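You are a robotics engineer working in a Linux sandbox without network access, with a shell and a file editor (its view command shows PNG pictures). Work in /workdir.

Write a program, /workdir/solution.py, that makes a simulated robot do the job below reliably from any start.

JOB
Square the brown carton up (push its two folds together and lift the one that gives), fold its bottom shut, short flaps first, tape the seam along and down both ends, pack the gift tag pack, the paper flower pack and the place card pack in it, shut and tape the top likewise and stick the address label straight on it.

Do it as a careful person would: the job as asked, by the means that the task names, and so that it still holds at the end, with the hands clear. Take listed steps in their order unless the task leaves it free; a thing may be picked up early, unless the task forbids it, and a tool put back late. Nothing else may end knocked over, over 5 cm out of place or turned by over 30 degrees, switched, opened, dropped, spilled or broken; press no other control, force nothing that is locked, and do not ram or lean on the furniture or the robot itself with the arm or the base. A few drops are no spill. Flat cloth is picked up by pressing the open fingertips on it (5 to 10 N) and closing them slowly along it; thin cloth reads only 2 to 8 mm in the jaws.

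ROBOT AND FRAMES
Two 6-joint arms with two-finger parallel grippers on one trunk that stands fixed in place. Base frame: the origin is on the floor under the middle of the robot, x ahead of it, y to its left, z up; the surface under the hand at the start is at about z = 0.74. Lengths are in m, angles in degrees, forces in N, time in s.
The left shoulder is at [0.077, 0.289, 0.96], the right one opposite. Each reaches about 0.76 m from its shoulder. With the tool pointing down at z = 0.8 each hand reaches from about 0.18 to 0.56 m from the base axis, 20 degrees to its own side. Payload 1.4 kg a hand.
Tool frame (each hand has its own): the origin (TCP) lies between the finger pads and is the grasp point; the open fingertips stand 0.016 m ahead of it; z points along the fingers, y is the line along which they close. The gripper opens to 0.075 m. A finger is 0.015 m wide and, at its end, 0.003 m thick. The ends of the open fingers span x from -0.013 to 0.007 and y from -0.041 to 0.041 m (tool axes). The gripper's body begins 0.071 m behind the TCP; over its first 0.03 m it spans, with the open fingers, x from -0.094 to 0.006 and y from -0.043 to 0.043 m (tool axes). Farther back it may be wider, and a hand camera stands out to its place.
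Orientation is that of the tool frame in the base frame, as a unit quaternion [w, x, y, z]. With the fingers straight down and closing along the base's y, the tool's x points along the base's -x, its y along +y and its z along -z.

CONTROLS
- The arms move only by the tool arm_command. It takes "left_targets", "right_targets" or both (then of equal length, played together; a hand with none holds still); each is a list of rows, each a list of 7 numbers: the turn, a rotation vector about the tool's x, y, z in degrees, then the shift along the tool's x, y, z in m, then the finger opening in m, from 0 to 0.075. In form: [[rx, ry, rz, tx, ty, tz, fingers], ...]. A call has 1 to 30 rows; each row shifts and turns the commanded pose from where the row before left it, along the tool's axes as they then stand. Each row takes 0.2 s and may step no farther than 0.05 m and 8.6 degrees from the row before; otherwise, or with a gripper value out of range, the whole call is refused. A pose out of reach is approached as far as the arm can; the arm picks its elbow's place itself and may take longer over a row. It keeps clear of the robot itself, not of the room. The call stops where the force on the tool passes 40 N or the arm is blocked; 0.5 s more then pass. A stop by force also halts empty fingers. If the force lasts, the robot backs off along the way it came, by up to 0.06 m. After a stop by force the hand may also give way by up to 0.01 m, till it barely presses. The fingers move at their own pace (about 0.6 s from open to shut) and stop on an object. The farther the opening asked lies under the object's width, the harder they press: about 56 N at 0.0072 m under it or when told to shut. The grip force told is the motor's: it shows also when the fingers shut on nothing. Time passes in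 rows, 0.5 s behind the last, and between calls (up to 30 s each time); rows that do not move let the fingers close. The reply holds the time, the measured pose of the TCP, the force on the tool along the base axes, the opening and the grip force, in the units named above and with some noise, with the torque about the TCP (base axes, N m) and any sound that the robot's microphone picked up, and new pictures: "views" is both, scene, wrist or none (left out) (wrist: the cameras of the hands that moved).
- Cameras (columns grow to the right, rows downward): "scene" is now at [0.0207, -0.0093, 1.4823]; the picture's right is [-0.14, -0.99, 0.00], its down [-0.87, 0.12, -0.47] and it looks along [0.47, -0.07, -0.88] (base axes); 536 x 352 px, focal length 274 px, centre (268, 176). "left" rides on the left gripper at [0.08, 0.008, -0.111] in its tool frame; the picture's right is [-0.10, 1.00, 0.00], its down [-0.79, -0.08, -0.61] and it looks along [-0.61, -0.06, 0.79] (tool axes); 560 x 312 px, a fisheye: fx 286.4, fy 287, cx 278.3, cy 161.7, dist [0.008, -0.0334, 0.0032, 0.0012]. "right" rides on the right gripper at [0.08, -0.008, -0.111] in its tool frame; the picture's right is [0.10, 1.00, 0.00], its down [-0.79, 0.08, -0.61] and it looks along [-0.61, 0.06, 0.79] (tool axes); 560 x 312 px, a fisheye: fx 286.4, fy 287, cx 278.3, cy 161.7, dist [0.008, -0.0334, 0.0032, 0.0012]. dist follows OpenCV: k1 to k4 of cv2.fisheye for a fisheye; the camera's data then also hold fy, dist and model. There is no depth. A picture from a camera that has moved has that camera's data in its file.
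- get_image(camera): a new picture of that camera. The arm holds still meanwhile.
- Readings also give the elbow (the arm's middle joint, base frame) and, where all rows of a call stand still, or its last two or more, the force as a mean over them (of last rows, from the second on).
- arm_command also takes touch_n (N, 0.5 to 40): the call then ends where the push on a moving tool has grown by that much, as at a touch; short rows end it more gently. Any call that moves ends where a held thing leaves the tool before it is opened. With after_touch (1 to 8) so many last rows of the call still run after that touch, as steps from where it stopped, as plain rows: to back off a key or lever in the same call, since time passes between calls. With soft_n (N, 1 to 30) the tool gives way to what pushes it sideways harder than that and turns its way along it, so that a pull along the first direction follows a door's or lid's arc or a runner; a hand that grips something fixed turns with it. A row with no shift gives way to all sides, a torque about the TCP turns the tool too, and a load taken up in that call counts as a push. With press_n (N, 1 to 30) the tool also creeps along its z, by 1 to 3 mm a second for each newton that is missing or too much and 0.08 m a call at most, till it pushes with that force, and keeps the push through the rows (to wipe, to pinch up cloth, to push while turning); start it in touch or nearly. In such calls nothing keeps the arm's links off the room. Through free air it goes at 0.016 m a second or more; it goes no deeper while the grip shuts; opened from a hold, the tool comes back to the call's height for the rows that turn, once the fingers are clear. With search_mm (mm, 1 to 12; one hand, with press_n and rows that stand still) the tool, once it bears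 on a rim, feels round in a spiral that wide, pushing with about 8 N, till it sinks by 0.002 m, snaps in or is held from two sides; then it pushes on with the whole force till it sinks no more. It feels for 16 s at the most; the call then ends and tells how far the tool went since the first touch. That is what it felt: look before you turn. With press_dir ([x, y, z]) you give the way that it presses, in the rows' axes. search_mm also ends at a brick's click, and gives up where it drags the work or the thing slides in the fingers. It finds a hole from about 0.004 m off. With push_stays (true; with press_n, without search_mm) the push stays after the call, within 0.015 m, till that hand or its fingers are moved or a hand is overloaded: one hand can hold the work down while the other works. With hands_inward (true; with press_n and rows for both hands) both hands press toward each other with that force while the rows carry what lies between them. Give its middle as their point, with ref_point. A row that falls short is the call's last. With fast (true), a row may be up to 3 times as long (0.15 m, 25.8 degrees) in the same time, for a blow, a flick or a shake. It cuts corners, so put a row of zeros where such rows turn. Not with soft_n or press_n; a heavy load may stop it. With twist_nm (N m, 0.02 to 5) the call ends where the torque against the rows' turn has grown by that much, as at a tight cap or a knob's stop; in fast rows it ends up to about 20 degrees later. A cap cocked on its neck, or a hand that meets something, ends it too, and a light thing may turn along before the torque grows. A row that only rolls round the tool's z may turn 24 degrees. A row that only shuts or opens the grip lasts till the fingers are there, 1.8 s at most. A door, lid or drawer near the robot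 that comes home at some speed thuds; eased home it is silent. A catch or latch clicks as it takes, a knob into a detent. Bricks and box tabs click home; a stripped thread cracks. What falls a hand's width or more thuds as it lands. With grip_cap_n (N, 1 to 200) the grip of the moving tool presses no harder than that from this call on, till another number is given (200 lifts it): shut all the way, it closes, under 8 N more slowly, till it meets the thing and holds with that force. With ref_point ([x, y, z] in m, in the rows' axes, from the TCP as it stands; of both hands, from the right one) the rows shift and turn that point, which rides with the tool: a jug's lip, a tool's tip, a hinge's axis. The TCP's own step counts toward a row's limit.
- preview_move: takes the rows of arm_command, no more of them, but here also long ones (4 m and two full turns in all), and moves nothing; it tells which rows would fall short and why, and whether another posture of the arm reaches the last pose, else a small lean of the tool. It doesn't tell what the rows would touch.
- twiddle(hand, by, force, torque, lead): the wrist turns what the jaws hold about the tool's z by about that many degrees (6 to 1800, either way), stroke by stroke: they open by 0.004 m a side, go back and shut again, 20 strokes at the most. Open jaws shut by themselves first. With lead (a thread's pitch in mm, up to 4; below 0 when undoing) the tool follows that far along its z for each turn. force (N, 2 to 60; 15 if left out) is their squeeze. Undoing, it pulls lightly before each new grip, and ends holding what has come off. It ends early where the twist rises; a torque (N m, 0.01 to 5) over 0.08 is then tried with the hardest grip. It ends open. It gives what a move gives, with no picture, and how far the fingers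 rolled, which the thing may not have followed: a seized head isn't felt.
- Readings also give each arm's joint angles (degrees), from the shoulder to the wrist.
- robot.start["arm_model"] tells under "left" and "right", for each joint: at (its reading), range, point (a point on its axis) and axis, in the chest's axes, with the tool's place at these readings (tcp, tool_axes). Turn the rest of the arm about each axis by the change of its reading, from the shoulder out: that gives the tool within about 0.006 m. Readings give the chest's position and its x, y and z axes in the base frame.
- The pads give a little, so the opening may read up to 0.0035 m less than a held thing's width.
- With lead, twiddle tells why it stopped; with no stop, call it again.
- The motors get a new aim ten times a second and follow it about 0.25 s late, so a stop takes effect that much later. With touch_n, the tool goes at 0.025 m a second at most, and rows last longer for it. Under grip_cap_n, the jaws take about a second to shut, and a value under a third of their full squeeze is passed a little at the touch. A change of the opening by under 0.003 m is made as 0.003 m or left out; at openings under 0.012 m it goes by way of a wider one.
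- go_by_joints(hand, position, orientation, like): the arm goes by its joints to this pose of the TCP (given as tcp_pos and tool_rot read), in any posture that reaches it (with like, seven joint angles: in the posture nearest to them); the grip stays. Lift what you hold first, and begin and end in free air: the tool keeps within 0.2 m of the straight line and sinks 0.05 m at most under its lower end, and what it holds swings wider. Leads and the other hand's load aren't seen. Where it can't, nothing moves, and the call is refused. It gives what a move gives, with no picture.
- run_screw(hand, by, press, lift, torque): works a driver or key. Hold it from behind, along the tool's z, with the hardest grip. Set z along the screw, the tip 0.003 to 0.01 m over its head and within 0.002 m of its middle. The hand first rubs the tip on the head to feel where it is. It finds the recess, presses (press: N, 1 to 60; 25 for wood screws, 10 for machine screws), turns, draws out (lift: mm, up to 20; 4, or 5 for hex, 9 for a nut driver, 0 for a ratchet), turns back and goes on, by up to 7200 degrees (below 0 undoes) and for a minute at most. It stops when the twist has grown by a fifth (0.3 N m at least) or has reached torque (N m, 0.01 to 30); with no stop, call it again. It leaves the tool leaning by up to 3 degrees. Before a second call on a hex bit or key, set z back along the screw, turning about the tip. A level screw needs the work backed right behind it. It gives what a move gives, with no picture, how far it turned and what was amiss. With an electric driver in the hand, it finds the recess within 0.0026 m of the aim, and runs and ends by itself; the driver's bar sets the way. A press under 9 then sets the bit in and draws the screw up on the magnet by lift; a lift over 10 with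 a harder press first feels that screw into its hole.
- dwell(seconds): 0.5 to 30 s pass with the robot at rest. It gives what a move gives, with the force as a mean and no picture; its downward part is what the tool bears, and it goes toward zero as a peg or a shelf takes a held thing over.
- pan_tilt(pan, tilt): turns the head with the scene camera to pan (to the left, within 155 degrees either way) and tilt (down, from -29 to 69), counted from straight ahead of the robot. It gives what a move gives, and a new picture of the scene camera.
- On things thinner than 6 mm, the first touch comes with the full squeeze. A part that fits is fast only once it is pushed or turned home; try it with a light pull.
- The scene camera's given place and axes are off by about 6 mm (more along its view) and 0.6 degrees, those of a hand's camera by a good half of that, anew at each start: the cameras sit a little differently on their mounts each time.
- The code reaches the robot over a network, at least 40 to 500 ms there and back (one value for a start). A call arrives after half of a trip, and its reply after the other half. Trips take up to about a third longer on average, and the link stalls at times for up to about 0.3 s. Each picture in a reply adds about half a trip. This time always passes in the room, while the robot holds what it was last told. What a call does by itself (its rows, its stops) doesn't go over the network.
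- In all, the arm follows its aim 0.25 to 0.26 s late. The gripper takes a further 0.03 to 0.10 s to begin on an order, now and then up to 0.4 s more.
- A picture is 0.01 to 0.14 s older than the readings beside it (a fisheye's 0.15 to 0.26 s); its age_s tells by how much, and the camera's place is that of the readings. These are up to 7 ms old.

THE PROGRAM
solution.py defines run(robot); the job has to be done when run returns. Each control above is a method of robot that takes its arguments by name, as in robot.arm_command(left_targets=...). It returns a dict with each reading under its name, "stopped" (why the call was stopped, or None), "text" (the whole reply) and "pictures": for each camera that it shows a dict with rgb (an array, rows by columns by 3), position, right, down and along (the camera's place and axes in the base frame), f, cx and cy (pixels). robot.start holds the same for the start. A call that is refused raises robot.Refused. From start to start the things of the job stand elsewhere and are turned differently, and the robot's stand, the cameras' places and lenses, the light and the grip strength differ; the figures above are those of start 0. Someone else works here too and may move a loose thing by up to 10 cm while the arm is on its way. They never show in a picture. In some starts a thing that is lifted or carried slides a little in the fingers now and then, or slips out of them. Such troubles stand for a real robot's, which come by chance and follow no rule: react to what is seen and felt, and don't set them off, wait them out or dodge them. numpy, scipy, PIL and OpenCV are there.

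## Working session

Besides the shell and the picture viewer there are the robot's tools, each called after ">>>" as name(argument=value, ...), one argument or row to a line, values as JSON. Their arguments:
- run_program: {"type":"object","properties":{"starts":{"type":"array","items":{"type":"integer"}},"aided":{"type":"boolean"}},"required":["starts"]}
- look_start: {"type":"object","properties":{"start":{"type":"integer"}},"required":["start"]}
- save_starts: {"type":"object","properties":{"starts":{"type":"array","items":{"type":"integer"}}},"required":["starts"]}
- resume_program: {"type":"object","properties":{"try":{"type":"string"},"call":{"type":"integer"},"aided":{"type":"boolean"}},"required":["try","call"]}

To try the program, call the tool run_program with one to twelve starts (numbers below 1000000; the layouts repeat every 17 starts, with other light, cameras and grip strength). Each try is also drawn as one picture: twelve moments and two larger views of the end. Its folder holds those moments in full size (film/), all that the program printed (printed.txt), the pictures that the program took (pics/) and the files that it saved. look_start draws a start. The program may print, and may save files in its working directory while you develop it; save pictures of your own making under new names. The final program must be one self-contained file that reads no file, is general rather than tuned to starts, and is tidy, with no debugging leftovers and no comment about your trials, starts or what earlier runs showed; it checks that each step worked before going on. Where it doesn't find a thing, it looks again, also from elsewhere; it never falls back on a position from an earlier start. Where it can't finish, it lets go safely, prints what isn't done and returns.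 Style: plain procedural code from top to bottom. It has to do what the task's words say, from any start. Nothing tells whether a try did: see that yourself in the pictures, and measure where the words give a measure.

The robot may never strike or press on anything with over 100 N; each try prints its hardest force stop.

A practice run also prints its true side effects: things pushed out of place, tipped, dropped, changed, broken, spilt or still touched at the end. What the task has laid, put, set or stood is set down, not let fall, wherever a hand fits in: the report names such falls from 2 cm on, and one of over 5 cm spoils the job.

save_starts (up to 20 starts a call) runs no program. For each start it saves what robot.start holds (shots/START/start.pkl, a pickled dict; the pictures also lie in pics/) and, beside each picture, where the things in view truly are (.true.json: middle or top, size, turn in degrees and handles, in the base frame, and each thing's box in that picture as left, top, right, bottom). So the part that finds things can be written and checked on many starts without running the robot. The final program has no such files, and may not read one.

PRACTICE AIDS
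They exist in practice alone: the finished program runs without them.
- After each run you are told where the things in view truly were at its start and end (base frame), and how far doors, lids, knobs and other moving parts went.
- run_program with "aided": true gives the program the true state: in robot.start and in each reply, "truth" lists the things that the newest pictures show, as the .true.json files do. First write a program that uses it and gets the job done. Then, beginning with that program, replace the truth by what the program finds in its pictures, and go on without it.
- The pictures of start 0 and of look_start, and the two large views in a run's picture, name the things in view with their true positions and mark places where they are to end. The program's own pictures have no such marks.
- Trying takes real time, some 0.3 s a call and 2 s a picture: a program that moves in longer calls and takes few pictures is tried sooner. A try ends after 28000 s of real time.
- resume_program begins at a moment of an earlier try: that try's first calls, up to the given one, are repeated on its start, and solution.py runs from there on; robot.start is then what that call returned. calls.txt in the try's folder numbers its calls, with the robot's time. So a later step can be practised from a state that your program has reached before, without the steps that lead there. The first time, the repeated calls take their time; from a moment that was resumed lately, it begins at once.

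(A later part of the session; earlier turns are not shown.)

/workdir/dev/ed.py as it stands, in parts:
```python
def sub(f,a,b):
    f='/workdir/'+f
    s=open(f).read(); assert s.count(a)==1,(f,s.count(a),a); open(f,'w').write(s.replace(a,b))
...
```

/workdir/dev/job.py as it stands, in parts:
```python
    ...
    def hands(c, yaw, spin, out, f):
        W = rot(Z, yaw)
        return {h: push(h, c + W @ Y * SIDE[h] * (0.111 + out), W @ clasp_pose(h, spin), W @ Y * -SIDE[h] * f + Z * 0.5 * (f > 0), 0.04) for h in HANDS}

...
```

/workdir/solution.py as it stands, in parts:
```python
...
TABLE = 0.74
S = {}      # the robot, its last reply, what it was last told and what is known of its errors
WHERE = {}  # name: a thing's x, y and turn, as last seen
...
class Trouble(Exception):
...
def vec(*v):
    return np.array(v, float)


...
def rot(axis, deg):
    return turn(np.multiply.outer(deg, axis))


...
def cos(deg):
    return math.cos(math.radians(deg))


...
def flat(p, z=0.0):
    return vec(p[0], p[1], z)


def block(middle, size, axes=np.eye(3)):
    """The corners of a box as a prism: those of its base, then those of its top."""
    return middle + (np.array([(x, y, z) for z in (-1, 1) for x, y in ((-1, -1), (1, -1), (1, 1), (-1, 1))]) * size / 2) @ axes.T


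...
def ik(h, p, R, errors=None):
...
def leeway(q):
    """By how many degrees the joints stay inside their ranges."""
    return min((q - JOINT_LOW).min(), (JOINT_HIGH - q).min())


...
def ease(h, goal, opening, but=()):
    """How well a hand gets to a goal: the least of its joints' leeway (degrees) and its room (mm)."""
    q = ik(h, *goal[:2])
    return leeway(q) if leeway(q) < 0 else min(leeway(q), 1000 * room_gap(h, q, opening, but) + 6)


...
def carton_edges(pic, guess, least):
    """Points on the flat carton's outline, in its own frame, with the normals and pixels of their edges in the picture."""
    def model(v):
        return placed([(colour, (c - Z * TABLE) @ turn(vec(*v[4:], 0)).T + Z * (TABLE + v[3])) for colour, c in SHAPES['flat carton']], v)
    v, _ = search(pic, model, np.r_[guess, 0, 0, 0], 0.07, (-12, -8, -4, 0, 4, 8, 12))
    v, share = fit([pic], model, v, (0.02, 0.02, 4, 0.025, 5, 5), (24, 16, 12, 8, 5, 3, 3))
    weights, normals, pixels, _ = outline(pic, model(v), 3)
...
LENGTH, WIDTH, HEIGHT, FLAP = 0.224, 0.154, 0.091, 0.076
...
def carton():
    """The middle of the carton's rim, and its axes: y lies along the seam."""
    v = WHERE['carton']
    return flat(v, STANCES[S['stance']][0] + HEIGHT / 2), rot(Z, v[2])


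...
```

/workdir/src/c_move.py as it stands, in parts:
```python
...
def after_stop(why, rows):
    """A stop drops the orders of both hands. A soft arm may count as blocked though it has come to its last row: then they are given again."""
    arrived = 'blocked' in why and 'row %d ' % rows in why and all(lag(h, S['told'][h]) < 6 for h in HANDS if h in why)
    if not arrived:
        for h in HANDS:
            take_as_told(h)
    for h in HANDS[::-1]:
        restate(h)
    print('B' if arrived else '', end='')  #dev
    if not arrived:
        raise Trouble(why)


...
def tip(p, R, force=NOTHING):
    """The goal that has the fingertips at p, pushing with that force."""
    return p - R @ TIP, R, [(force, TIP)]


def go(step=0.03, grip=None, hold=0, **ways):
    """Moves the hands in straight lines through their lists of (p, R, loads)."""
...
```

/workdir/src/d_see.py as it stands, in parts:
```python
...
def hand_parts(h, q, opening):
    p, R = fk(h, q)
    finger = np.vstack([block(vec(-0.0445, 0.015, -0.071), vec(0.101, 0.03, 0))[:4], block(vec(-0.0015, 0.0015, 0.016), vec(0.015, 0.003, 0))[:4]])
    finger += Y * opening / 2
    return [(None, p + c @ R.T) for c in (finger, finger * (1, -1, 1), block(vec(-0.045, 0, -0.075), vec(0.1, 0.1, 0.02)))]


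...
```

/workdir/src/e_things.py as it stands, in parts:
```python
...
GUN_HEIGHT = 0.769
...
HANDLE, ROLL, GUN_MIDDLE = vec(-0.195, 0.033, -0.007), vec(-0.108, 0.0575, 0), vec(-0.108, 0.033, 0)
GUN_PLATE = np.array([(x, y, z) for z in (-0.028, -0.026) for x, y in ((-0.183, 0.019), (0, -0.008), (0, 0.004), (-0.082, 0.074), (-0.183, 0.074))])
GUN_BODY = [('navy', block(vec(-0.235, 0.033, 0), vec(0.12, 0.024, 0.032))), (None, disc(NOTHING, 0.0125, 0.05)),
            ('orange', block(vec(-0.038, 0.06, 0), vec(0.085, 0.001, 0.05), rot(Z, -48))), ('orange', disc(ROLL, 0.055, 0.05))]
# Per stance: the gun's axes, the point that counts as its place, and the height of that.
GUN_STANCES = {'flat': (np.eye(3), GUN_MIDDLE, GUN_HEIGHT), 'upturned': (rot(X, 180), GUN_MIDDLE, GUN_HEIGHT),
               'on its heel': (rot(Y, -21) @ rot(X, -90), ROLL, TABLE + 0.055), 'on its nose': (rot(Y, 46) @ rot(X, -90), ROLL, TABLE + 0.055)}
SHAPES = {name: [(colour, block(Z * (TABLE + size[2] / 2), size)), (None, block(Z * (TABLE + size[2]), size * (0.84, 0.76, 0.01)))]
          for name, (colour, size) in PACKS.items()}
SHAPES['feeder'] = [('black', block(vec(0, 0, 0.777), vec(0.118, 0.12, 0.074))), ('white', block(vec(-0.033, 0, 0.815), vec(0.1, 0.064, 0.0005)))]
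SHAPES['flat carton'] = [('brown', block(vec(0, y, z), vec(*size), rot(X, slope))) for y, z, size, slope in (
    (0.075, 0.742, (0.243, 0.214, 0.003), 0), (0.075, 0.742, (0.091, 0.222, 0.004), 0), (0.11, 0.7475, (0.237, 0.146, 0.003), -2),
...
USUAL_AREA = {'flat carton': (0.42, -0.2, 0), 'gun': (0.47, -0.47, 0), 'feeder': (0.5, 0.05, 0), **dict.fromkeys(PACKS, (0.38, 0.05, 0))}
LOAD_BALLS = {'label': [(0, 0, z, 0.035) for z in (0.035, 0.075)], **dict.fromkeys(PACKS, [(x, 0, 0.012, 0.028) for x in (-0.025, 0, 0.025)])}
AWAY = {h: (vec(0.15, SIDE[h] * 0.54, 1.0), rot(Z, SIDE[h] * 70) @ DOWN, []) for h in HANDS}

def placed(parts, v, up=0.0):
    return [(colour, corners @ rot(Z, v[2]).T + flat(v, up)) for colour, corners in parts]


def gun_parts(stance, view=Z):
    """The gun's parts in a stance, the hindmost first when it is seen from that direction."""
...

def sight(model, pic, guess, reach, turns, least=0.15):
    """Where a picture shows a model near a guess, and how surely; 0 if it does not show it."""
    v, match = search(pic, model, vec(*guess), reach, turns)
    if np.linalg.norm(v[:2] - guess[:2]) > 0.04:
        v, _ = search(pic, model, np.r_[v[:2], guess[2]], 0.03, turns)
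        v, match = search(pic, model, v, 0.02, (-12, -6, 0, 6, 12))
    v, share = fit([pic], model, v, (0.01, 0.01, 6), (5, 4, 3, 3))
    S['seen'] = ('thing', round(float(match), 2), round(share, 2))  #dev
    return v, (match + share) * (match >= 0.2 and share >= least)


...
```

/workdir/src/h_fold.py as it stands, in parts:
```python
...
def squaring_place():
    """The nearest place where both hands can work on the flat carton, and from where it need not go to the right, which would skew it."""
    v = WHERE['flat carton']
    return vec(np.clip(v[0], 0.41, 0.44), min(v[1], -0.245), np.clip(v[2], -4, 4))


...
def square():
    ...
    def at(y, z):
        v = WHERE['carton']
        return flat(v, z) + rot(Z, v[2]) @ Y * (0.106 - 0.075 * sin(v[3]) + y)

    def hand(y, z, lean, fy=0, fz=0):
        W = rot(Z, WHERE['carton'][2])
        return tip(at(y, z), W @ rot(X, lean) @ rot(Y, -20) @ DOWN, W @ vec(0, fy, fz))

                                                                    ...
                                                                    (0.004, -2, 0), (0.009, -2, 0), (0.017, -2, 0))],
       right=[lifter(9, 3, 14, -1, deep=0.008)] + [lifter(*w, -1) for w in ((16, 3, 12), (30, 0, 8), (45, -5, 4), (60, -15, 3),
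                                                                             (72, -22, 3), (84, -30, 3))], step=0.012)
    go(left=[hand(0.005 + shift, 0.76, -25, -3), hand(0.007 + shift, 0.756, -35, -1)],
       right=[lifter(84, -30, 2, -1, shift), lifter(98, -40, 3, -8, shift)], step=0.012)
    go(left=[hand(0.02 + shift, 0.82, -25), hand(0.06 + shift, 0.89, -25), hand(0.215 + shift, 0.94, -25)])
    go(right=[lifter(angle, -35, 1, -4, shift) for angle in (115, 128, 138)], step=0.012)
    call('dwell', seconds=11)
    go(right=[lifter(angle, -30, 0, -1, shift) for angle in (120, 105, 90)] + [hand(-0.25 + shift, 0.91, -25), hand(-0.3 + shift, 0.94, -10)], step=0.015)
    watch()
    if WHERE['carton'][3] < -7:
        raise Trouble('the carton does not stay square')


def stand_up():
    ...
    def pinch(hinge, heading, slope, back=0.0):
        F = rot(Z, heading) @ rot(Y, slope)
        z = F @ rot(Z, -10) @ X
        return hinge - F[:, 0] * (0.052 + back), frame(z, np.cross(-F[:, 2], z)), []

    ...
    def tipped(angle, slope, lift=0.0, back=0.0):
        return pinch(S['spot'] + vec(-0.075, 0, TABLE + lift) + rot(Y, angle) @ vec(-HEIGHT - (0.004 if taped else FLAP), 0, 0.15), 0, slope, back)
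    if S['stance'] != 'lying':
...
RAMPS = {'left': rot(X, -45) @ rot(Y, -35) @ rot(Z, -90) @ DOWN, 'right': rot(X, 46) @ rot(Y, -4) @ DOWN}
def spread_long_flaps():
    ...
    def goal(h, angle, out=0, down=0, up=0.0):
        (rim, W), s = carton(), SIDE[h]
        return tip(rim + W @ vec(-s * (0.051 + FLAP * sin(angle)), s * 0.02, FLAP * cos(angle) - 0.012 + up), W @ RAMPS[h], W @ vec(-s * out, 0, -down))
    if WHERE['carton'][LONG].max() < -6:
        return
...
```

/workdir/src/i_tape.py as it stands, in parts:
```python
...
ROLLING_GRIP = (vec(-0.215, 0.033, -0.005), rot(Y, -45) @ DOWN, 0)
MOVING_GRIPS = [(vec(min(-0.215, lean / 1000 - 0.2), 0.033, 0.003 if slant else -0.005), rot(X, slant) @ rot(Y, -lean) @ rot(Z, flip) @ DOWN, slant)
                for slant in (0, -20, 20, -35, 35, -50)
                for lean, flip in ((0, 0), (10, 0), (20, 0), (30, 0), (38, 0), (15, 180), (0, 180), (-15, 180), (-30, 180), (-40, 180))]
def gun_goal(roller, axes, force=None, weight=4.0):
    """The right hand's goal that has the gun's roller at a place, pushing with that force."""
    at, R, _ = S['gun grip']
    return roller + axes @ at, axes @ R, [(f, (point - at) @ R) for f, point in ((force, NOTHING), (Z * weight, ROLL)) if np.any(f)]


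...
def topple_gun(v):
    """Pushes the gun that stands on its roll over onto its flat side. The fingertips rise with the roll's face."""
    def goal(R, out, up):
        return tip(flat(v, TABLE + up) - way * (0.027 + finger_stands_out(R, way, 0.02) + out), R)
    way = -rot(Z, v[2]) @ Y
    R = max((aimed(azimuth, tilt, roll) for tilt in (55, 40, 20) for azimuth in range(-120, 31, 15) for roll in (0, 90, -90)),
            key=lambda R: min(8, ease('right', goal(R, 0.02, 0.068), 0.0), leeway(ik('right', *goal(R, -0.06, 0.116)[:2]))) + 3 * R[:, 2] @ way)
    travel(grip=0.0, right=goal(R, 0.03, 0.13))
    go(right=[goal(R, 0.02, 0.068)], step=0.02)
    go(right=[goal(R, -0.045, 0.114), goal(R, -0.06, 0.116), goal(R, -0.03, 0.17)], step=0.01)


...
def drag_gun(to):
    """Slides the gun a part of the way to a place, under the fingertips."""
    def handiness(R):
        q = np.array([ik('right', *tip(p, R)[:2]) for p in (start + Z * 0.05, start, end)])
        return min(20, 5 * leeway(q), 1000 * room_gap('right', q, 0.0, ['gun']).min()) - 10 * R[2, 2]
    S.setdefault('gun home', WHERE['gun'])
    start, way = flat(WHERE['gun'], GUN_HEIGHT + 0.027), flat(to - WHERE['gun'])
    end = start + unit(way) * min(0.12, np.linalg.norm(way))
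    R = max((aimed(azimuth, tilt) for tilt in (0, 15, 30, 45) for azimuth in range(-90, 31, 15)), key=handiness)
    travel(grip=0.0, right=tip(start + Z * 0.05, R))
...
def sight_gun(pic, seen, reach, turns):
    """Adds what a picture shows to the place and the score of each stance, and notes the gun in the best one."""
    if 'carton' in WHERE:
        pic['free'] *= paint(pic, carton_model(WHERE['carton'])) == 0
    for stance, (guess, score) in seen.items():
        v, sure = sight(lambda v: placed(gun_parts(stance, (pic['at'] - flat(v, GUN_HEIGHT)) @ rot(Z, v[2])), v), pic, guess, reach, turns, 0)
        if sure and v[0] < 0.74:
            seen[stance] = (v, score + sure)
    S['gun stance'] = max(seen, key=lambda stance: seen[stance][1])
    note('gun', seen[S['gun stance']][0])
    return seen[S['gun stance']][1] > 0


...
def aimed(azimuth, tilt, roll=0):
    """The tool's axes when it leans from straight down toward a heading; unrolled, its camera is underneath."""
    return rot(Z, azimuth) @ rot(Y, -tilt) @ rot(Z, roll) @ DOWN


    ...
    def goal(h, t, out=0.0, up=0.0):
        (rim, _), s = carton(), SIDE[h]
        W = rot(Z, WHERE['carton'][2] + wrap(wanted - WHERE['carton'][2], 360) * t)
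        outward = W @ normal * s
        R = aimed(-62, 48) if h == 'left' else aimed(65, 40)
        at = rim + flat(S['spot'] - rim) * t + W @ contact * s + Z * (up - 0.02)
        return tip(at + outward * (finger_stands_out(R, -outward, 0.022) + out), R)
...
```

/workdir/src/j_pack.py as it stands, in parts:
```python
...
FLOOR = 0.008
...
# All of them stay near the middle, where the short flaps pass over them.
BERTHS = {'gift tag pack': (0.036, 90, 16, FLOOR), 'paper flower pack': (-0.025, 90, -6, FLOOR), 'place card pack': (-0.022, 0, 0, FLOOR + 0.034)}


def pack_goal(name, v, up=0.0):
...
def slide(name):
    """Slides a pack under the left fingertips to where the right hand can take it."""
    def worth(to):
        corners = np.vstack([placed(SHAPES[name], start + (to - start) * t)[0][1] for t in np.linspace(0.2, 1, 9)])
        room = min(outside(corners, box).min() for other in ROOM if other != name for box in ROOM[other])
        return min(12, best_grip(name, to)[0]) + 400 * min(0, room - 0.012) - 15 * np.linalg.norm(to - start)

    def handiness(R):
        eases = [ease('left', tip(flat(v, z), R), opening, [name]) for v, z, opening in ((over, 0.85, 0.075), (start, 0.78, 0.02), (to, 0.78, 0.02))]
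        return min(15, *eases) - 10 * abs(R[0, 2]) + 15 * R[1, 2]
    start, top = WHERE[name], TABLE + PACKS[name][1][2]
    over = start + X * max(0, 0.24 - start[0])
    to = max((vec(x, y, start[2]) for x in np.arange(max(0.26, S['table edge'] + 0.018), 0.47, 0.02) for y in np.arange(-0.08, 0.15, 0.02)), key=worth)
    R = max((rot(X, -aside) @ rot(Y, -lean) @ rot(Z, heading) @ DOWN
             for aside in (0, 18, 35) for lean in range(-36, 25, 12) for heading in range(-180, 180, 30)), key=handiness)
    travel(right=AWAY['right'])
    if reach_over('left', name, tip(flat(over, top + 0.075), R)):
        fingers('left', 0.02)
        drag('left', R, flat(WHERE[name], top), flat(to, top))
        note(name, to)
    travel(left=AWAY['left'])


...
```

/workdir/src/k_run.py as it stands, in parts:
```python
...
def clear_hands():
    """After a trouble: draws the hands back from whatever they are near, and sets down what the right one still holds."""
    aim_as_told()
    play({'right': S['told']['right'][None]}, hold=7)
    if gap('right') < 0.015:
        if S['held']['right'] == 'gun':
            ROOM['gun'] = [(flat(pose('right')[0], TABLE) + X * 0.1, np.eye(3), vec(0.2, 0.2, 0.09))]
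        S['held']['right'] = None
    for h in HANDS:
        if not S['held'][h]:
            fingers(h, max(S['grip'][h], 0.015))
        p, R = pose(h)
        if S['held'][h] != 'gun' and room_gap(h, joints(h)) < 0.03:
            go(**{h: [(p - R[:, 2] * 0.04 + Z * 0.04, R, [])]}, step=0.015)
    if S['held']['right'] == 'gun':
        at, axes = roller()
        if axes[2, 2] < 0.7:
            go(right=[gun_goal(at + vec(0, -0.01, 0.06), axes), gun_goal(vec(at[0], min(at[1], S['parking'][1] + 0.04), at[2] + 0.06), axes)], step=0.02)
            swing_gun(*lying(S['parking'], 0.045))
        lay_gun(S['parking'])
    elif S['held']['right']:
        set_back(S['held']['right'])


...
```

```bash
cd /workdir; cat > /tmp/e3.py <<'EOF'
exec(open('/workdir/dev/ed.py').read())
sub('src/c_move.py','''    """A stop drops the orders of both hands. A soft arm may count as blocked though it has come to its last row: then they are given again."""''',
'''    """A stop drops the orders of both hands, so they are given again.

    It is no trouble if a soft arm counts as blocked though it has come to its last row."""''')
sub('src/d_see.py','''    finger = np.vstack([block(vec(-0.0445, 0.015, -0.071), vec(0.101, 0.03, 0))[:4], block(vec(-0.0015, 0.0015, 0.016), vec(0.015, 0.003, 0))[:4]])
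    finger += Y * opening / 2
''','''    root, end = block(vec(-0.0445, 0.015, -0.071), vec(0.101, 0.03, 0)), block(vec(-0.0015, 0.0015, 0.016), vec(0.015, 0.003, 0))
    finger = np.vstack([root[:4], end[:4]]) + Y * opening / 2
''')
sub('src/e_things.py','''for z in (-0.028, -0.026) for x, y in ((-0.183''','''for z in (-0.028, -0.026)
                      for x, y in ((-0.183''')
sub('src/e_things.py','''GUN_STANCES = {'flat': (np.eye(3), GUN_MIDDLE, GUN_HEIGHT), 'upturned': (rot(X, 180), GUN_MIDDLE, GUN_HEIGHT),
               'on its heel': (rot(Y, -21) @ rot(X, -90), ROLL, TABLE + 0.055), 'on its nose':''','''GUN_STANCES = {'flat': (np.eye(3), GUN_MIDDLE, GUN_HEIGHT),
               'upturned': (rot(X, 180), GUN_MIDDLE, GUN_HEIGHT),
               'on its heel': (rot(Y, -21) @ rot(X, -90), ROLL, TABLE + 0.055),
               'on its nose':''')
sub('src/e_things.py','''vec(0.118, 0.12, 0.074))), ('white',''','''vec(0.118, 0.12, 0.074))),
                    ('white',''')
sub('src/e_things.py','''for z in (0.035, 0.075)], **dict''','''for z in (0.035, 0.075)],
              **dict''')
sub('src/h_fold.py','''for angle in (120, 105, 90)] + [hand(''','''for angle in (120, 105, 90)]
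       + [hand(''')
sub('src/h_fold.py','''        return pinch(S['spot'] + vec(-0.075, 0, TABLE + lift) + rot(Y, angle) @ vec(-HEIGHT - (0.004 if taped else FLAP), 0, 0.15), 0, slope, back)''',
'''        edge = S['spot'] + vec(-0.075, 0, TABLE + lift)
        return pinch(edge + rot(Y, angle) @ vec(-HEIGHT - (0.004 if taped else FLAP), 0, 0.15), 0, slope, back)''')
sub('src/h_fold.py','''FLAP * cos(angle) - 0.012 + up), W @ RAMPS[h], W''','''FLAP * cos(angle) - 0.012 + up),
                   W @ RAMPS[h], W''')
sub('src/h_fold.py','''    """The nearest place where both hands can work on the flat carton, and from where it need not go to the right, which would skew it."""''',
'''    """The nearest place where both hands can work on the flat carton. It lies well to the right: a later move that way would skew it."""''')
sub('src/i_tape.py','''0.003 if slant else -0.005), rot(X, slant)''','''0.003 if slant else -0.005),
                 rot(X, slant)''')
sub('src/i_tape.py','''    way = -rot(Z, v[2]) @ Y
    R = max((aimed(azimuth, tilt, roll) for tilt in (55, 40, 20) for azimuth in range(-120, 31, 15) for roll in (0, 90, -90)),
            key=lambda R: min(8, ease('right', goal(R, 0.02, 0.068), 0.0), leeway(ik('right', *goal(R, -0.06, 0.116)[:2]))) + 3 * R[:, 2] @ way)
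''','''
    def handiness(R):
        return min(8, ease('right', goal(R, 0.02, 0.068), 0.0), leeway(ik('right', *goal(R, -0.06, 0.116)[:2]))) + 3 * R[:, 2] @ way
    way = -rot(Z, v[2]) @ Y
    R = max((aimed(azimuth, tilt, roll) for tilt in (55, 40, 20) for azimuth in range(-120, 31, 15) for roll in (0, 90, -90)),
            key=handiness)
''')
sub('src/i_tape.py','''    if 'carton' in WHERE:
        pic['free'] *=''','''    def model(v):
        return placed(gun_parts(stance, (pic['at'] - flat(v, GUN_HEIGHT)) @ rot(Z, v[2])), v)
    if 'carton' in WHERE:
        pic['free'] *=''')
sub('src/i_tape.py','''sight(lambda v: placed(gun_parts(stance, (pic['at'] - flat(v, GUN_HEIGHT)) @ rot(Z, v[2])), v), pic,''','''sight(model, pic,''')
sub('src/j_pack.py','''BERTHS = {'gift tag pack': (0.036, 90, 16, FLOOR), 'paper flower pack': (-0.025, 90, -6, FLOOR), 'place''','''BERTHS = {'gift tag pack': (0.036, 90, 16, FLOOR),
          'paper flower pack': (-0.025, 90, -6, FLOOR),
          'place''')
sub('src/j_pack.py','''        eases = [ease('left', tip(flat(v, z), R), opening, [name]) for v, z, opening in''','''        eases = [ease('left', tip(flat(v, z), R), opening, [name])
                 for v, z, opening in''')
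sub('src/j_pack.py','''    to = max((vec(x, y, start[2]) for x in np.arange(max(0.26, S['table edge'] + 0.018), 0.47, 0.02) for y in np.arange(-0.08, 0.15, 0.02)), key=worth)
''','''    nearest = max(0.26, S['table edge'] + 0.018)
    to = max((vec(x, y, start[2]) for x in np.arange(nearest, 0.47, 0.02) for y in np.arange(-0.08, 0.15, 0.02)), key=worth)
''')
sub('src/k_run.py','''            go(right=[gun_goal(at + vec(0, -0.01, 0.06), axes), gun_goal(vec(at[0], min(at[1], S['parking'][1] + 0.04), at[2] + 0.06), axes)], step=0.02)
''','''            aside = vec(at[0], min(at[1], S['parking'][1] + 0.04), at[2] + 0.06)
            go(right=[gun_goal(at + vec(0, -0.01, 0.06), axes), gun_goal(aside, axes)], step=0.02)
''')
EOF
python3 /tmp/e3.py; grep -nE '^.{141,}$' src/?_*.py | grep -v "#dev$" | cut -c1-100; cp -r src bak/src100; dev/mk.sh -; python3 -m pyflakes solution.py 2>/dev/null | head
```

```text
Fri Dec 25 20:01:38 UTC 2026
```

>>> run_program(
  starts=[102,103,105,106,108,110,111,112,114,115,116,117],
  aided=true,
)

```text
start 102: the program ran to its end; ended at 890 s after 454 calls; force stops 0; side effects: none; picture: runs/100_start102/film.png
truly, at the start (base frame, m): brown carton middle [0.417, -0.15, 0.742], turned -90.0 degrees; gift tag pack middle [0.37, 0.026, 0.752], turned 28.0 degrees; brown carton inside top [0.377, -0.15, 0.818], turned -90.0 degrees; paper flower pack middle [0.328, 0.137, 0.757], turned -158.0 degrees; place card pack middle [0.443, 0.137, 0.755], turned -147.0 degrees; address label middle [0.544, 0.1, 0.815], turned -90.0 degrees; brown carton left bottom flap middle [0.337, -0.115, 0.748], turned to 0.0 degrees (shut 90.0, open 0.0); brown carton front bottom flap middle [0.333, -0.15, 0.742],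 turned to 0.0 degrees (shut 90.0, open 0.0); brown carton left wall middle [0.417, -0.115, 0.748], turned to 2.0 degrees (shut 90.0, open 0.0); brown carton back bottom flap middle [0.333, -0.3, 0.751], turned to 0.0 degrees (shut 90.0, open 0.0); brown carton back wall middle [0.417, -0.3, 0.751], turned to 178.0 degrees (shut 90.0, open 0.0); brown carton left top flap middle [0.497, -0.115, 0.748], turned to 0.0 degrees (shut 90.0, open 0.0); brown carton front top flap middle [0.501, -0.15, 0.742], turned to 0.0 degrees (shut 90.0, open 0.0); brown carton back top flap middle [0.501, -0.3, 0.751], turned to 0.0 degrees (shut 90.0, open 0.0)
truly, at the end (base frame, m): brown carton middle [0.506, -0.165, 0.787], turned -86.0 degrees; brown carton inside top [0.429, -0.171, 0.748], turned -86.0 degrees; address label middle [0.403, -0.176, 0.835], turned -176.0 degrees; blue tape gun middle [0.455, -0.515, 0.769], turned 0.0 degrees; brown carton right wall middle [0.438, -0.285, 0.787], turned to 88.0 degrees (shut 90.0, open 0.0); brown carton right top flap middle [0.434, -0.247, 0.829], turned to 90.0 degrees (shut 90.0, open 0.0)
truly, parts that move: brown carton left bottom flap turns from 90 (shut) to 0 (open) degrees: 0 at the start, 0 to 150.8 on the way, 89.8 at the end; brown carton front bottom flap turns from 90 (shut) to 0 (open) degrees: 0 at the start, -27.6 to 90.3 on the way, 90.2 at the end; brown carton left wall turns from 90 (shut) to 0 (open) degrees: 2 at the start, 2 to 135 on the way, 88 at the end; brown carton back bottom flap turns from 90 (shut) to 0 (open) degrees: 0 at the start, -30.5 to 90.4 on the way, 90 at the end; brown carton back wall turns from 90 (shut) to 0 (open) degrees: 178 at the start, 45 to 178 on the way, 92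 at the end; brown carton left top flap turns from 90 (shut) to 0 (open) degrees: 0 at the start, -45.7 to 149.5 on the way, 90 at the end; brown carton front top flap turns from 90 (shut) to 0 (open) degrees: 0 at the start, -22.7 to 90.3 on the way, 90.3 at the end; brown carton back top flap turns from 90 (shut) to 0 (open) degrees: 0 at the start, -29.6 to 90.3 on the way, 90.2 at the end
#41 find #41 find #53 layi #65 easi #79 squa thud  [ 1 -2] 0 sh2 [ 42 -18  -2]
  #87 ['fingers:392', 'stand_up:1266'] right hand out of reach, approached as far as the arm can: row 1 (row 1: the arm can't take that pose from this posture; short by 0.0 m and 3.0 degree
#93 stan  [2 0] 0 sh1 [ 43 -17   0]
depth 0.053 height 0.003 #122 fold 
#152 tapi #179 turn #209 tapi #219 tipp  [0 4] 1 sh-2 [ 40 -21  -2]
#232 stan  [1 1] 0 sh-2 [ 42 -21   0]
#248 spre set 1 seen [44.  5.] -91 (0.88, np.float64(0.56)) [44, 0, 19] -91.0 0 #261 pack 
set 3 seen [-27.   3.] -91 (0.87, np.float64(0.79)) [-27, 0, 23] 88.0 3 #284 pack 
set 2 seen [-22.  -2.] -1 (0.58, np.float64(0.85)) [-21, -3, 55] 179.0 3 #307 pack 
#311 look depth 0.051 height 0.004 #331 fold 
#361 tapi #379 turn #409 tapi label 0.00 label 0.95 #438 stic #438  [-26.   0.   2.] -176.0 0 [0.835, 0.836] carton -86.0 []
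#450 putt #454 taki The job is done.

start 103: the program ran to its end; ended at 984 s after 479 calls; force stops 0; side effects: none; picture: runs/100_start103/film.png
truly, at the start (base frame, m): brown carton middle [0.417, -0.05, 0.742], turned -90.0 degrees; gift tag pack middle [0.326, 0.119, 0.752], turned 93.0 degrees; brown carton inside top [0.377, -0.05, 0.818], turned -90.0 degrees; paper flower pack middle [0.307, 0.288, 0.757], turned 103.0 degrees; place card pack middle [0.431, 0.183, 0.755], turned -134.0 degrees; address label middle [0.544, 0.2, 0.815], turned -90.0 degrees; brown carton front bottom flap middle [0.333, -0.05, 0.742], turned to 0.0 degrees (shut 90.0, open 0.0); brown carton left bottom flap middle [0.337, -0.015, 0.748], turned to 0.0 degrees (shut 90.0, open 0.0); brown carton back bottom flap middle [0.333, -0.2, 0.751], turned to 0.0 degrees (shut 90.0, open 0.0); brown carton left wall middle [0.417, -0.015, 0.748], turned to 2.0 degrees (shut 90.0, open 0.0); brown carton back wall middle [0.417, -0.2, 0.751], turned to 178.0 degrees (shut 90.0, open 0.0); brown carton left top flap middle [0.497, -0.015, 0.748], turned to 0.0 degrees (shut 90.0, open 0.0); brown carton front top flap middle [0.501, -0.05, 0.742], turned to 0.0 degrees (shut 90.0, open 0.0); brown carton back top flap middle [0.501, -0.2, 0.751], turned to 0.0 degrees (shut 90.0, open 0.0); label feeder middle [0.577, 0.2, 0.777], turned -90.0 degrees; blue tape gun middle [0.457, -0.415, 0.769], turned 0.0 degrees
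truly, at the end (base frame, m): brown carton middle [0.501, -0.159, 0.787], turned -87.0 degrees; brown carton inside top [0.424, -0.164, 0.748], turned -87.0 degrees; address label middle [0.39, -0.17, 0.836], turned -175.0 degrees; blue tape gun middle [0.461, -0.417, 0.769], turned 0.0 degrees; brown carton right wall middle [0.431, -0.279, 0.787], turned to 87.5 degrees (shut 90.0, open 0.0); brown carton right top flap middle [0.427, -0.241, 0.829], turned to 90.0 degrees (shut 90.0, open 0.0)
truly, parts that move: brown carton front bottom flap turns from 90 (shut) to 0 (open) degrees: 0 at the start, -24.5 to 90.4 on the way, 90.2 at the end; brown carton left bottom flap turns from 90 (shut) to 0 (open) degrees: 0 at the start, 0 to 152.7 on the way, 89.8 at the end; brown carton back bottom flap turns from 90 (shut) to 0 (open) degrees: 0 at the start, -31.8 to 90.4 on the way, 90 at the end; brown carton left wall turns from 90 (shut) to 0 (open) degrees: 2 at the start, 2 to 135 on the way, 87.5 at the end; brown carton back wall turns from 90 (shut) to 0 (open) degrees: 178 at the start, 45 to 178 on the way, 92.5 at the end; brown carton left top flap turns from 90 (shut) to 0 (open) degrees: 0 at the start, -43.9 to 150 on the way, 89.9 at the end; brown carton front top flap turns from 90 (shut) to 0 (open) degrees: 0 at the start, -23.9 to 90.3 on the way, 90.2 at the end; brown carton back top flap turns from 90 (shut) to 0 (open) degrees: 0 at the start, -33.3 to 90.3 on the way, 90.2 at the end
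#41 find #41 find #53 layi #73 easi #87 squa  [ 4 -5] -1 sh2 [ 43 -20  -1]
#100 stan  [ 6 -2] -0 sh-1 [ 43 -16   0]
depth 0.052 height 0.003 #128 fold 
#158 tapi #185 turn #215 tapi #234 tipp  [2 2] -0 sh-3 [ 43 -21  -1]
#247 stan  [ 6 -1] -0 sh-3 [ 42 -21   0]
#263 spre set 1 seen [41. -4.] -91 (0.88, np.float64(0.49)) [38, 1, 19] -91.0 0 #286 pack 
set 2 seen [-27.  -7.] -90 (0.96, np.float64(0.76)) [-29, -3, 24] -91.0 0 #309 pack 
set 1 seen [-21.  -4.] 0 (0.66, np.float64(0.88)) [-24, -1, 56] 179.0 0 #332 pack 
#336 look depth 0.050 height 0.004 #356 fold 
#386 tapi #404 turn #434 tapi label 0.00 label 0.98 #463 stic #463  [-38.   5.   3.] -175.0 0 [0.835, 0.837] carton -87.0 []
#475 putt #479 taki The job is done.

start 105: the program ran to its end; ended at 991 s after 502 calls; force stops 0; side effects: none; picture: runs/100_start105/film.png
truly, at the start (base frame, m): brown carton middle [0.323, -0.203, 0.742], turned -59.0 degrees; gift tag pack middle [0.259, 0.058, 0.752], turned -83.0 degrees; brown carton inside top [0.289, -0.223, 0.818], turned -59.0 degrees; paper flower pack middle [0.283, 0.206, 0.757], turned 104.0 degrees; place card pack middle [0.387, 0.127, 0.755], turned -81.0 degrees; address label middle [0.498, 0.131, 0.815], turned -94.0 degrees; brown carton left wall middle [0.305, -0.173, 0.748], turned to 2.0 degrees (shut 90.0, open 0.0); brown carton front top flap middle [0.395, -0.16, 0.742], turned to 0.0 degrees (shut 90.0, open 0.0); brown carton left top flap middle [0.374, -0.132, 0.748], turned to 0.0 degrees (shut 90.0, open 0.0); brown carton back wall middle [0.399, -0.332, 0.751], turned to 178.0 degrees (shut 90.0, open 0.0); brown carton back top flap middle [0.471, -0.289, 0.751], turned to 0.0 degrees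 (shut 90.0, open 0.0); brown carton left bottom flap middle [0.236, -0.213, 0.748], turned to 0.0 degrees (shut 90.0, open 0.0); brown carton front bottom flap middle [0.251, -0.246, 0.742], turned to 0.0 degrees (shut 90.0, open 0.0); brown carton back bottom flap middle [0.327, -0.375, 0.751], turned to 0.0 degrees (shut 90.0, open 0.0); carton leaflet middle [0.729, -0.212, 0.873], turned -90.0 degrees; blue tape gun middle [0.49, -0.538, 0.769], turned 11.0 degrees
truly, at the end (base frame, m): brown carton middle [0.497, -0.165, 0.787], turned -87.0 degrees; brown carton inside top [0.42, -0.169, 0.748], turned -87.0 degrees; address label middle [0.389, -0.183, 0.836], turned -177.0 degrees; blue tape gun middle [0.49, -0.538, 0.769], turned 11.0 degrees; brown carton right wall middle [0.427, -0.284, 0.787], turned to 87.4 degrees (shut 90.0, open 0.0); brown carton right top flap middle [0.423, -0.246, 0.829], turned to 90.0 degrees (shut 90.0, open 0.0)
truly, parts that move: brown carton left wall turns from 90 (shut) to 0 (open) degrees: 2 at the start, 2 to 135 on the way, 87.4 at the end; brown carton front top flap turns from 90 (shut) to 0 (open) degrees: 0 at the start, -22.9 to 90.3 on the way, 90.3 at the end; brown carton left top flap turns from 90 (shut) to 0 (open) degrees: 0 at the start, -47.3 to 148.5 on the way, 90 at the end; brown carton back wall turns from 90 (shut) to 0 (open) degrees: 178 at the start, 45 to 178 on the way, 92.6 at the end; brown carton back top flap turns from 90 (shut) to 0 (open) degrees: 0 at the start, -30.3 to 90.3 on the way, 90.2 at the end; brown carton left bottom flap turns from 90 (shut) to 0 (open) degrees: 0 at the start, 0 to 152.2 on the way, 89.8 at the end; brown carton front bottom flap turns from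 90 (shut) to 0 (open) degrees: 0 at the start, -24.9 to 90.3 on the way, 90.2 at the end; brown carton back bottom flap turns from 90 (shut) to 0 (open) degrees: 0 at the start, -29.7 to 90.4 on the way, 90 at the end
#41 find #41 find #53 layi #73 easi #87 squa  [3 0] -0 sh2 [ 41 -22   3]
#100 stan  [3 0] -0 sh-1 [ 43 -16  -1]
depth 0.052 height 0.001 #128 fold 
#158 tapi #198 turn #228 tapi #247 tipp  [1 5] 0 sh-3 [ 39 -21  -2]
#260 stan  [2 2] -0 sh-3 [ 41 -21   1]
#276 spre set 1 seen [41. -4.] -88 (0.81, np.float64(0.52)) [38, -5, 19] 92.0 0 #289 pack 
#303 paper  err [2 7] 0.3 [0.48 0.67] [  0.336   0.228 -74.673]
set 1 seen [-25.  -4.] -88 (0.88, np.float64(0.77)) [-27, -5, 24] -88.0 0 #326 pack 
set 1 seen [-18.  -0.] 2 (0.7, np.float64(0.9)) [-17, -2, 56] -179.0 0 #349 pack 
#353 look depth 0.051 height 0.001 #373 fold 
tape [-100   43   52] #406 tapi #424 turn tape [-100   36   50] #457 tapi label 0.00 label 0.89 #486 stic #486  [-33.  -8.   3.] -177.0 0 [0.835, 0.836] carton -87.0 []
#498 putt #502 taki The job is done.

start 106: the program ran to its end; ended at 927 s after 495 calls; force stops 0; side effects: none; picture: runs/100_start106/film.png
truly, at the start (base frame, m): brown carton middle [0.441, -0.18, 0.742], turned -88.0 degrees; gift tag pack middle [0.337, 0.038, 0.752], turned -52.0 degrees; brown carton inside top [0.401, -0.181, 0.818], turned -88.0 degrees; paper flower pack middle [0.337, 0.193, 0.757], turned 14.0 degrees; place card pack middle [0.457, 0.089, 0.755], turned -79.0 degrees; address label middle [0.563, 0.113, 0.815], turned -97.0 degrees; brown carton left bottom flap middle [0.36, -0.148, 0.748], turned to 0.0 degrees (shut 90.0, open 0.0); brown carton front bottom flap middle [0.357, -0.183, 0.742], turned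 to 0.0 degrees (shut 90.0, open 0.0); brown carton left wall middle [0.44, -0.145, 0.748], turned to 2.0 degrees (shut 90.0, open 0.0); brown carton back bottom flap middle [0.362, -0.333, 0.751], turned to 0.0 degrees (shut 90.0, open 0.0); brown carton back wall middle [0.446, -0.33, 0.751], turned to 178.0 degrees (shut 90.0, open 0.0); brown carton left top flap middle [0.52, -0.142, 0.748], turned to 0.0 degrees (shut 90.0, open 0.0); brown carton front top flap middle [0.525, -0.177, 0.742], turned to 0.0 degrees (shut 90.0, open 0.0); brown carton back top flap middle [0.53, -0.327, 0.751], turned to 0.0 degrees (shut 90.0, open 0.0); blue tape gun middle [0.491, -0.518, 0.769], turned -2.0 degrees; label feeder middle [0.596, 0.109, 0.777], turned -97.0 degrees
truly, at the end (base frame, m): brown carton middle [0.5, -0.164, 0.787], turned -87.0 degrees; brown carton inside top [0.423, -0.168, 0.748], turned -87.0 degrees; address label middle [0.397, -0.172, 0.836], turned -177.0 degrees; blue tape gun middle [0.491, -0.519, 0.769], turned 0.0 degrees; brown carton right wall middle [0.43, -0.283, 0.787], turned to 87.7 degrees (shut 90.0, open 0.0); brown carton right top flap middle [0.426, -0.245, 0.829], turned to 90.4 degrees (shut 90.0, open 0.0)
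truly, parts that move: brown carton left bottom flap turns from 90 (shut) to 0 (open) degrees: 0 at the start, 0 to 152.8 on the way, 89.9 at the end; brown carton front bottom flap turns from 90 (shut) to 0 (open) degrees: 0 at the start, -24.5 to 90.4 on the way, 90.2 at the end; brown carton left wall turns from 90 (shut) to 0 (open) degrees: 2 at the start, 2 to 135 on the way, 87.7 at the end; brown carton back bottom flap turns from 90 (shut) to 0 (open) degrees: 0 at the start, -30.9 to 90.4 on the way, 90.1 at the end; brown carton back wall turns from 90 (shut) to 0 (open) degrees: 178 at the start, 45 to 178 on the way, 92.3 at the end; brown carton left top flap turns from 90 (shut) to 0 (open) degrees: 0 at the start, -47.8 to 153.7 on the way, 91.6 at the end; brown carton front top flap turns from 90 (shut) to 0 (open) degrees: 0 at the start, -25 to 90.4 on the way, 90.3 at the end; brown carton back top flap turns from 90 (shut) to 0 (open) degrees: 0 at the start, -28.6 to 90.3 on the way, 90.2 at the end
#41 find #41 find #53 layi #65 easi #79 squa  [-1 -1] -1 sh2 [ 45 -21   0]
  #87 ['fingers:392', 'stand_up:1266'] right hand out of reach, approached as far as the arm can: row 1 (row 1: the arm can't take that pose from this posture; short by 0.0 m and 3.0 degree
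#93 stan  [ 0 -2] 0 sh-1 [ 43 -17   0]
depth 0.053 height 0.004 #121 fold 
#151 tapi #178 turn tape [ 0  0 72] tape [ 0  1 72] #241 tapi #260 tipp  [0 3] 0 sh-2 [ 43 -21  -5]
#273 stan  [0 0] -0 sh-2 [ 42 -21   0]
#289 spre set 2 seen [38. -5.] -90 (0.81, np.float64(0.49)) [39, -4, 19] 90.0 0 #302 pack 
set 1 seen [-28.   0.] -91 (0.82, np.float64(0.71)) [-27, -1, 24] -91.0 0 #325 pack 
set 0 seen [-20.  -1.] 0 (0.64, np.float64(0.75)) [-20, -2, 56] -180.0 0 #348 pack 
#352 look depth 0.051 height 0.003 #372 fold 
#402 tapi #420 turn #450 tapi label 0.00 label 0.93 #479 stic #479  [-25.   3.   3.] -177.0 0 [0.835, 0.837] carton -87.0 []
#491 putt #495 taki The job is done.

start 108: the program ran to its end; ended at 1125 s after 504 calls; force stops 0; side effects: none; picture: runs/100_start108/film.png
truly, at the start (base frame, m): brown carton middle [0.433, -0.206, 0.742], turned -85.0 degrees; gift tag pack middle [0.306, -0.029, 0.752], turned -80.0 degrees; brown carton inside top [0.394, -0.209, 0.818], turned -85.0 degrees; paper flower pack middle [0.355, 0.135, 0.757], turned 76.0 degrees; place card pack middle [0.464, 0.098, 0.755], turned 61.0 degrees; address label middle [0.577, 0.051, 0.815], turned -83.0 degrees; brown carton left bottom flap middle [0.35, -0.178, 0.748], turned to 0.0 degrees (shut 90.0, open 0.0); brown carton front bottom flap middle [0.35, -0.214, 0.742], turned to 0.0 degrees (shut 90.0, open 0.0); brown carton left wall middle [0.43, -0.171, 0.748], turned to 2.0 degrees (shut 90.0, open 0.0); brown carton back bottom flap middle [0.364, -0.363, 0.751], turned to 0.0 degrees (shut 90.0, open 0.0); brown carton left top flap middle [0.51, -0.163, 0.748], turned to 0.0 degrees (shut 90.0, open 0.0); brown carton front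 top flap middle [0.517, -0.198, 0.742], turned to 0.0 degrees (shut 90.0, open 0.0); brown carton back wall middle [0.447, -0.355, 0.751], turned to 178.0 degrees (shut 90.0, open 0.0); brown carton back top flap middle [0.531, -0.347, 0.751], turned to 0.0 degrees (shut 90.0, open 0.0); label feeder middle [0.61, 0.054, 0.777], turned -83.0 degrees; carton leaflet middle [0.777, -0.25, 0.873], turned -90.0 degrees
truly, at the end (base frame, m): brown carton middle [0.505, -0.166, 0.787], turned -88.0 degrees; brown carton inside top [0.428, -0.169, 0.748], turned -88.0 degrees; address label middle [0.396, -0.176, 0.836], turned -178.0 degrees; brown carton right wall middle [0.432, -0.284, 0.787], turned to 87.4 degrees (shut 90.0, open 0.0); brown carton right top flap middle [0.429, -0.246, 0.829], turned to 90.0 degrees (shut 90.0, open 0.0); blue tape gun middle [0.506, -0.569, 0.769], turned 6.0 degrees
truly, parts that move: brown carton left bottom flap turns from 90 (shut) to 0 (open) degrees: 0 at the start, 0 to 151.4 on the way, 89.7 at the end; brown carton front bottom flap turns from 90 (shut) to 0 (open) degrees: 0 at the start, -21.8 to 90.3 on the way, 90.2 at the end; brown carton left wall turns from 90 (shut) to 0 (open) degrees: 2 at the start, 2 to 134.9 on the way, 87.4 at the end; brown carton back bottom flap turns from 90 (shut) to 0 (open) degrees: 0 at the start, -27.8 to 90.3 on the way, 90 at the end; brown carton left top flap turns from 90 (shut) to 0 (open) degrees: 0 at the start, -46.5 to 151.1 on the way, 90.2 at the end; brown carton front top flap turns from 90 (shut) to 0 (open) degrees: 0 at the start, -23.1 to 90.3 on the way, 90.3 at the end; brown carton back wall turns from 90 (shut) to 0 (open) degrees: 178 at the start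, 45.1 to 178 on the way, 92.6 at the end; brown carton back top flap turns from 90 (shut) to 0 (open) degrees: 0 at the start, -28.1 to 90.3 on the way, 90.2 at the end
#41 find #41 find #53 layi #65 easi #79 squa  [0 2] -0 sh2 [ 44 -23   5]
#92 stan  [1 5] -0 sh1 [ 44 -19  -1]
depth 0.051 height -0.000 #120 fold 
#150 tapi #177 turn #207 tapi #226 tipp  [1 8] 0 sh-3 [ 38 -24  -3]
#248 stan  [1 3] -0 sh-3 [ 42 -25   0]
has_moved True ('carton', 0.22, 0.31)
#276 spre #288 gift t err [1 3] -0.7 [0.78 0.78] [  0.404  -0.003 -83.738]
set 2 seen [42. -3.] -90 (0.84, np.float64(0.5)) [42, -4, 19] 91.0 0 #311 pack 
set 2 seen [-27.   3.] -90 (0.92, np.float64(0.82)) [-26, 0, 24] -90.0 0 #334 pack 
set 2 seen [-24.   1.] 0 (0.59, np.float64(0.96)) [-23, -1, 56] 0.0 0 #357 pack 
#361 look depth 0.052 height 0.000 #381 fold 
#411 tapi #429 turn #459 tapi label 0.00 label 0.94 #488 stic #488  [-32.  -4.   3.] -178.0 0 [0.835, 0.837] carton -88.0 []
#500 putt #504 taki The job is done.

start 110: the program ran to its end; ended at 1082 s after 577 calls; force stops 0; side effects: none; picture: runs/100_start110/film.png
truly, at the start (base frame, m): brown carton middle [0.303, -0.14, 0.742], turned -86.0 degrees; gift tag pack middle [0.221, 0.04, 0.752], turned -95.0 degrees; brown carton inside top [0.263, -0.142, 0.818], turned -86.0 degrees; paper flower pack middle [0.212, 0.163, 0.757], turned -102.0 degrees; place card pack middle [0.328, 0.085, 0.755], turned 113.0 degrees; address label middle [0.483, 0.095, 0.815], turned -79.0 degrees; brown carton front top flap middle [0.386, -0.134, 0.742], turned to 0.0 degrees (shut 90.0, open 0.0); brown carton left top flap middle [0.38, -0.099, 0.748], turned to 0.0 degrees (shut 90.0, open 0.0); brown carton left wall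 middle [0.3, -0.104, 0.748], turned to 2.0 degrees (shut 90.0, open 0.0); brown carton back top flap middle [0.396, -0.284, 0.751], turned to 0.0 degrees (shut 90.0, open 0.0); brown carton back wall middle [0.312, -0.289, 0.751], turned to 178.0 degrees (shut 90.0, open 0.0); brown carton front bottom flap middle [0.219, -0.145, 0.742], turned to 0.0 degrees (shut 90.0, open 0.0); brown carton left bottom flap middle [0.221, -0.11, 0.748], turned to 0.0 degrees (shut 90.0, open 0.0); brown carton back bottom flap middle [0.228, -0.294, 0.751], turned to 0.0 degrees (shut 90.0, open 0.0); label feeder middle [0.516, 0.102, 0.777], turned -79.0 degrees; carton leaflet middle [0.676, -0.229, 0.873], turned -84.0 degrees
truly, at the end (base frame, m): brown carton middle [0.507, -0.158, 0.787], turned -84.0 degrees; brown carton inside top [0.43, -0.166, 0.748], turned -84.0 degrees; address label middle [0.404, -0.169, 0.835], turned -174.0 degrees; blue tape gun middle [0.377, -0.494, 0.769], turned -2.0 degrees; brown carton right wall middle [0.442, -0.277, 0.787], turned to 89.9 degrees (shut 90.0, open 0.0); brown carton right top flap middle [0.438, -0.24, 0.829], turned to 90.3 degrees (shut 90.0, open 0.0)
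truly, parts that move: brown carton front top flap turns from 90 (shut) to 0 (open) degrees: 0 at the start, -20.3 to 90.4 on the way, 90.3 at the end; brown carton left top flap turns from 90 (shut) to 0 (open) degrees: 0 at the start, -47.3 to 150.1 on the way, 90 at the end; brown carton left wall turns from 90 (shut) to 0 (open) degrees: 2 at the start, 2 to 135 on the way, 89.9 at the end; brown carton back top flap turns from 90 (shut) to 0 (open) degrees: 0 at the start, -31.7 to 90.3 on the way, 90.2 at the end; brown carton back wall turns from 90 (shut) to 0 (open) degrees: 178 at the start, 45 to 178 on the way, 90.1 at the end; brown carton front bottom flap turns from 90 (shut) to 0 (open) degrees: 0 at the start, -24.6 to 90.4 on the way, 90 at the end; brown carton left bottom flap turns from 90 (shut) to 0 (open) degrees: 0 at the start, -0.1 to 151.8 on the way, 89.7 at the end; brown carton back bottom flap turns from 90 (shut) to 0 (open) degrees: 0 at the start, -30.1 to 90.4 on the way, 90.1 at the end
#41 find #41 find #53 layi #73 easi #87 squa thud  [ 0 -8] -0 sh2 [ 41 -20   3]
#100 stan  [-2 -4] -1 sh1 [ 42 -16  -2]
depth 0.053 height 0.003 #128 fold 
Trouble in taping one half of the bottom: stopped in row 4 (right hand): the held thing left the tool; the commanded pose is now the measured one
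   at #140 t280 [('tape_right_half', 1655), ('lay_strip', 1601), ('swing_gun', 1403), ('after_stop', 311)]
tape [-100   42   47] #201 tapi #219 turn tape [-100   27   30] #252 tapi #262 tipp  [ 0 -3] 0 sh-0 [ 39 -21  -2]
#275 stan  [ 1 -4] 0 sh-0 [ 41 -21   0]
#291 spre set -1 seen [42.  0.] -91 (0.85, np.float64(0.43)) [40, 3, 19] 90.0 0 #314 pack 
set 1 seen [-27.  -5.] -92 (0.84, np.float64(0.71)) [-29, 1, 24] 89.0 0 #337 pack 
Trouble in packing the place card pack: stopped in row 1 (right hand): the held thing left the tool; the commanded pose is now the measured one
   at #347 t666 [('pack', 1897), ('put_in', 1860), ('travel', 424), ('after_stop', 311)]
set 2 seen [-23.   1.] 0 (0.65, np.float64(0.75)) [-24, 4, 56] 0.0 0 #373 pack 
#377 look depth 0.052 height 0.003 #397 fold 
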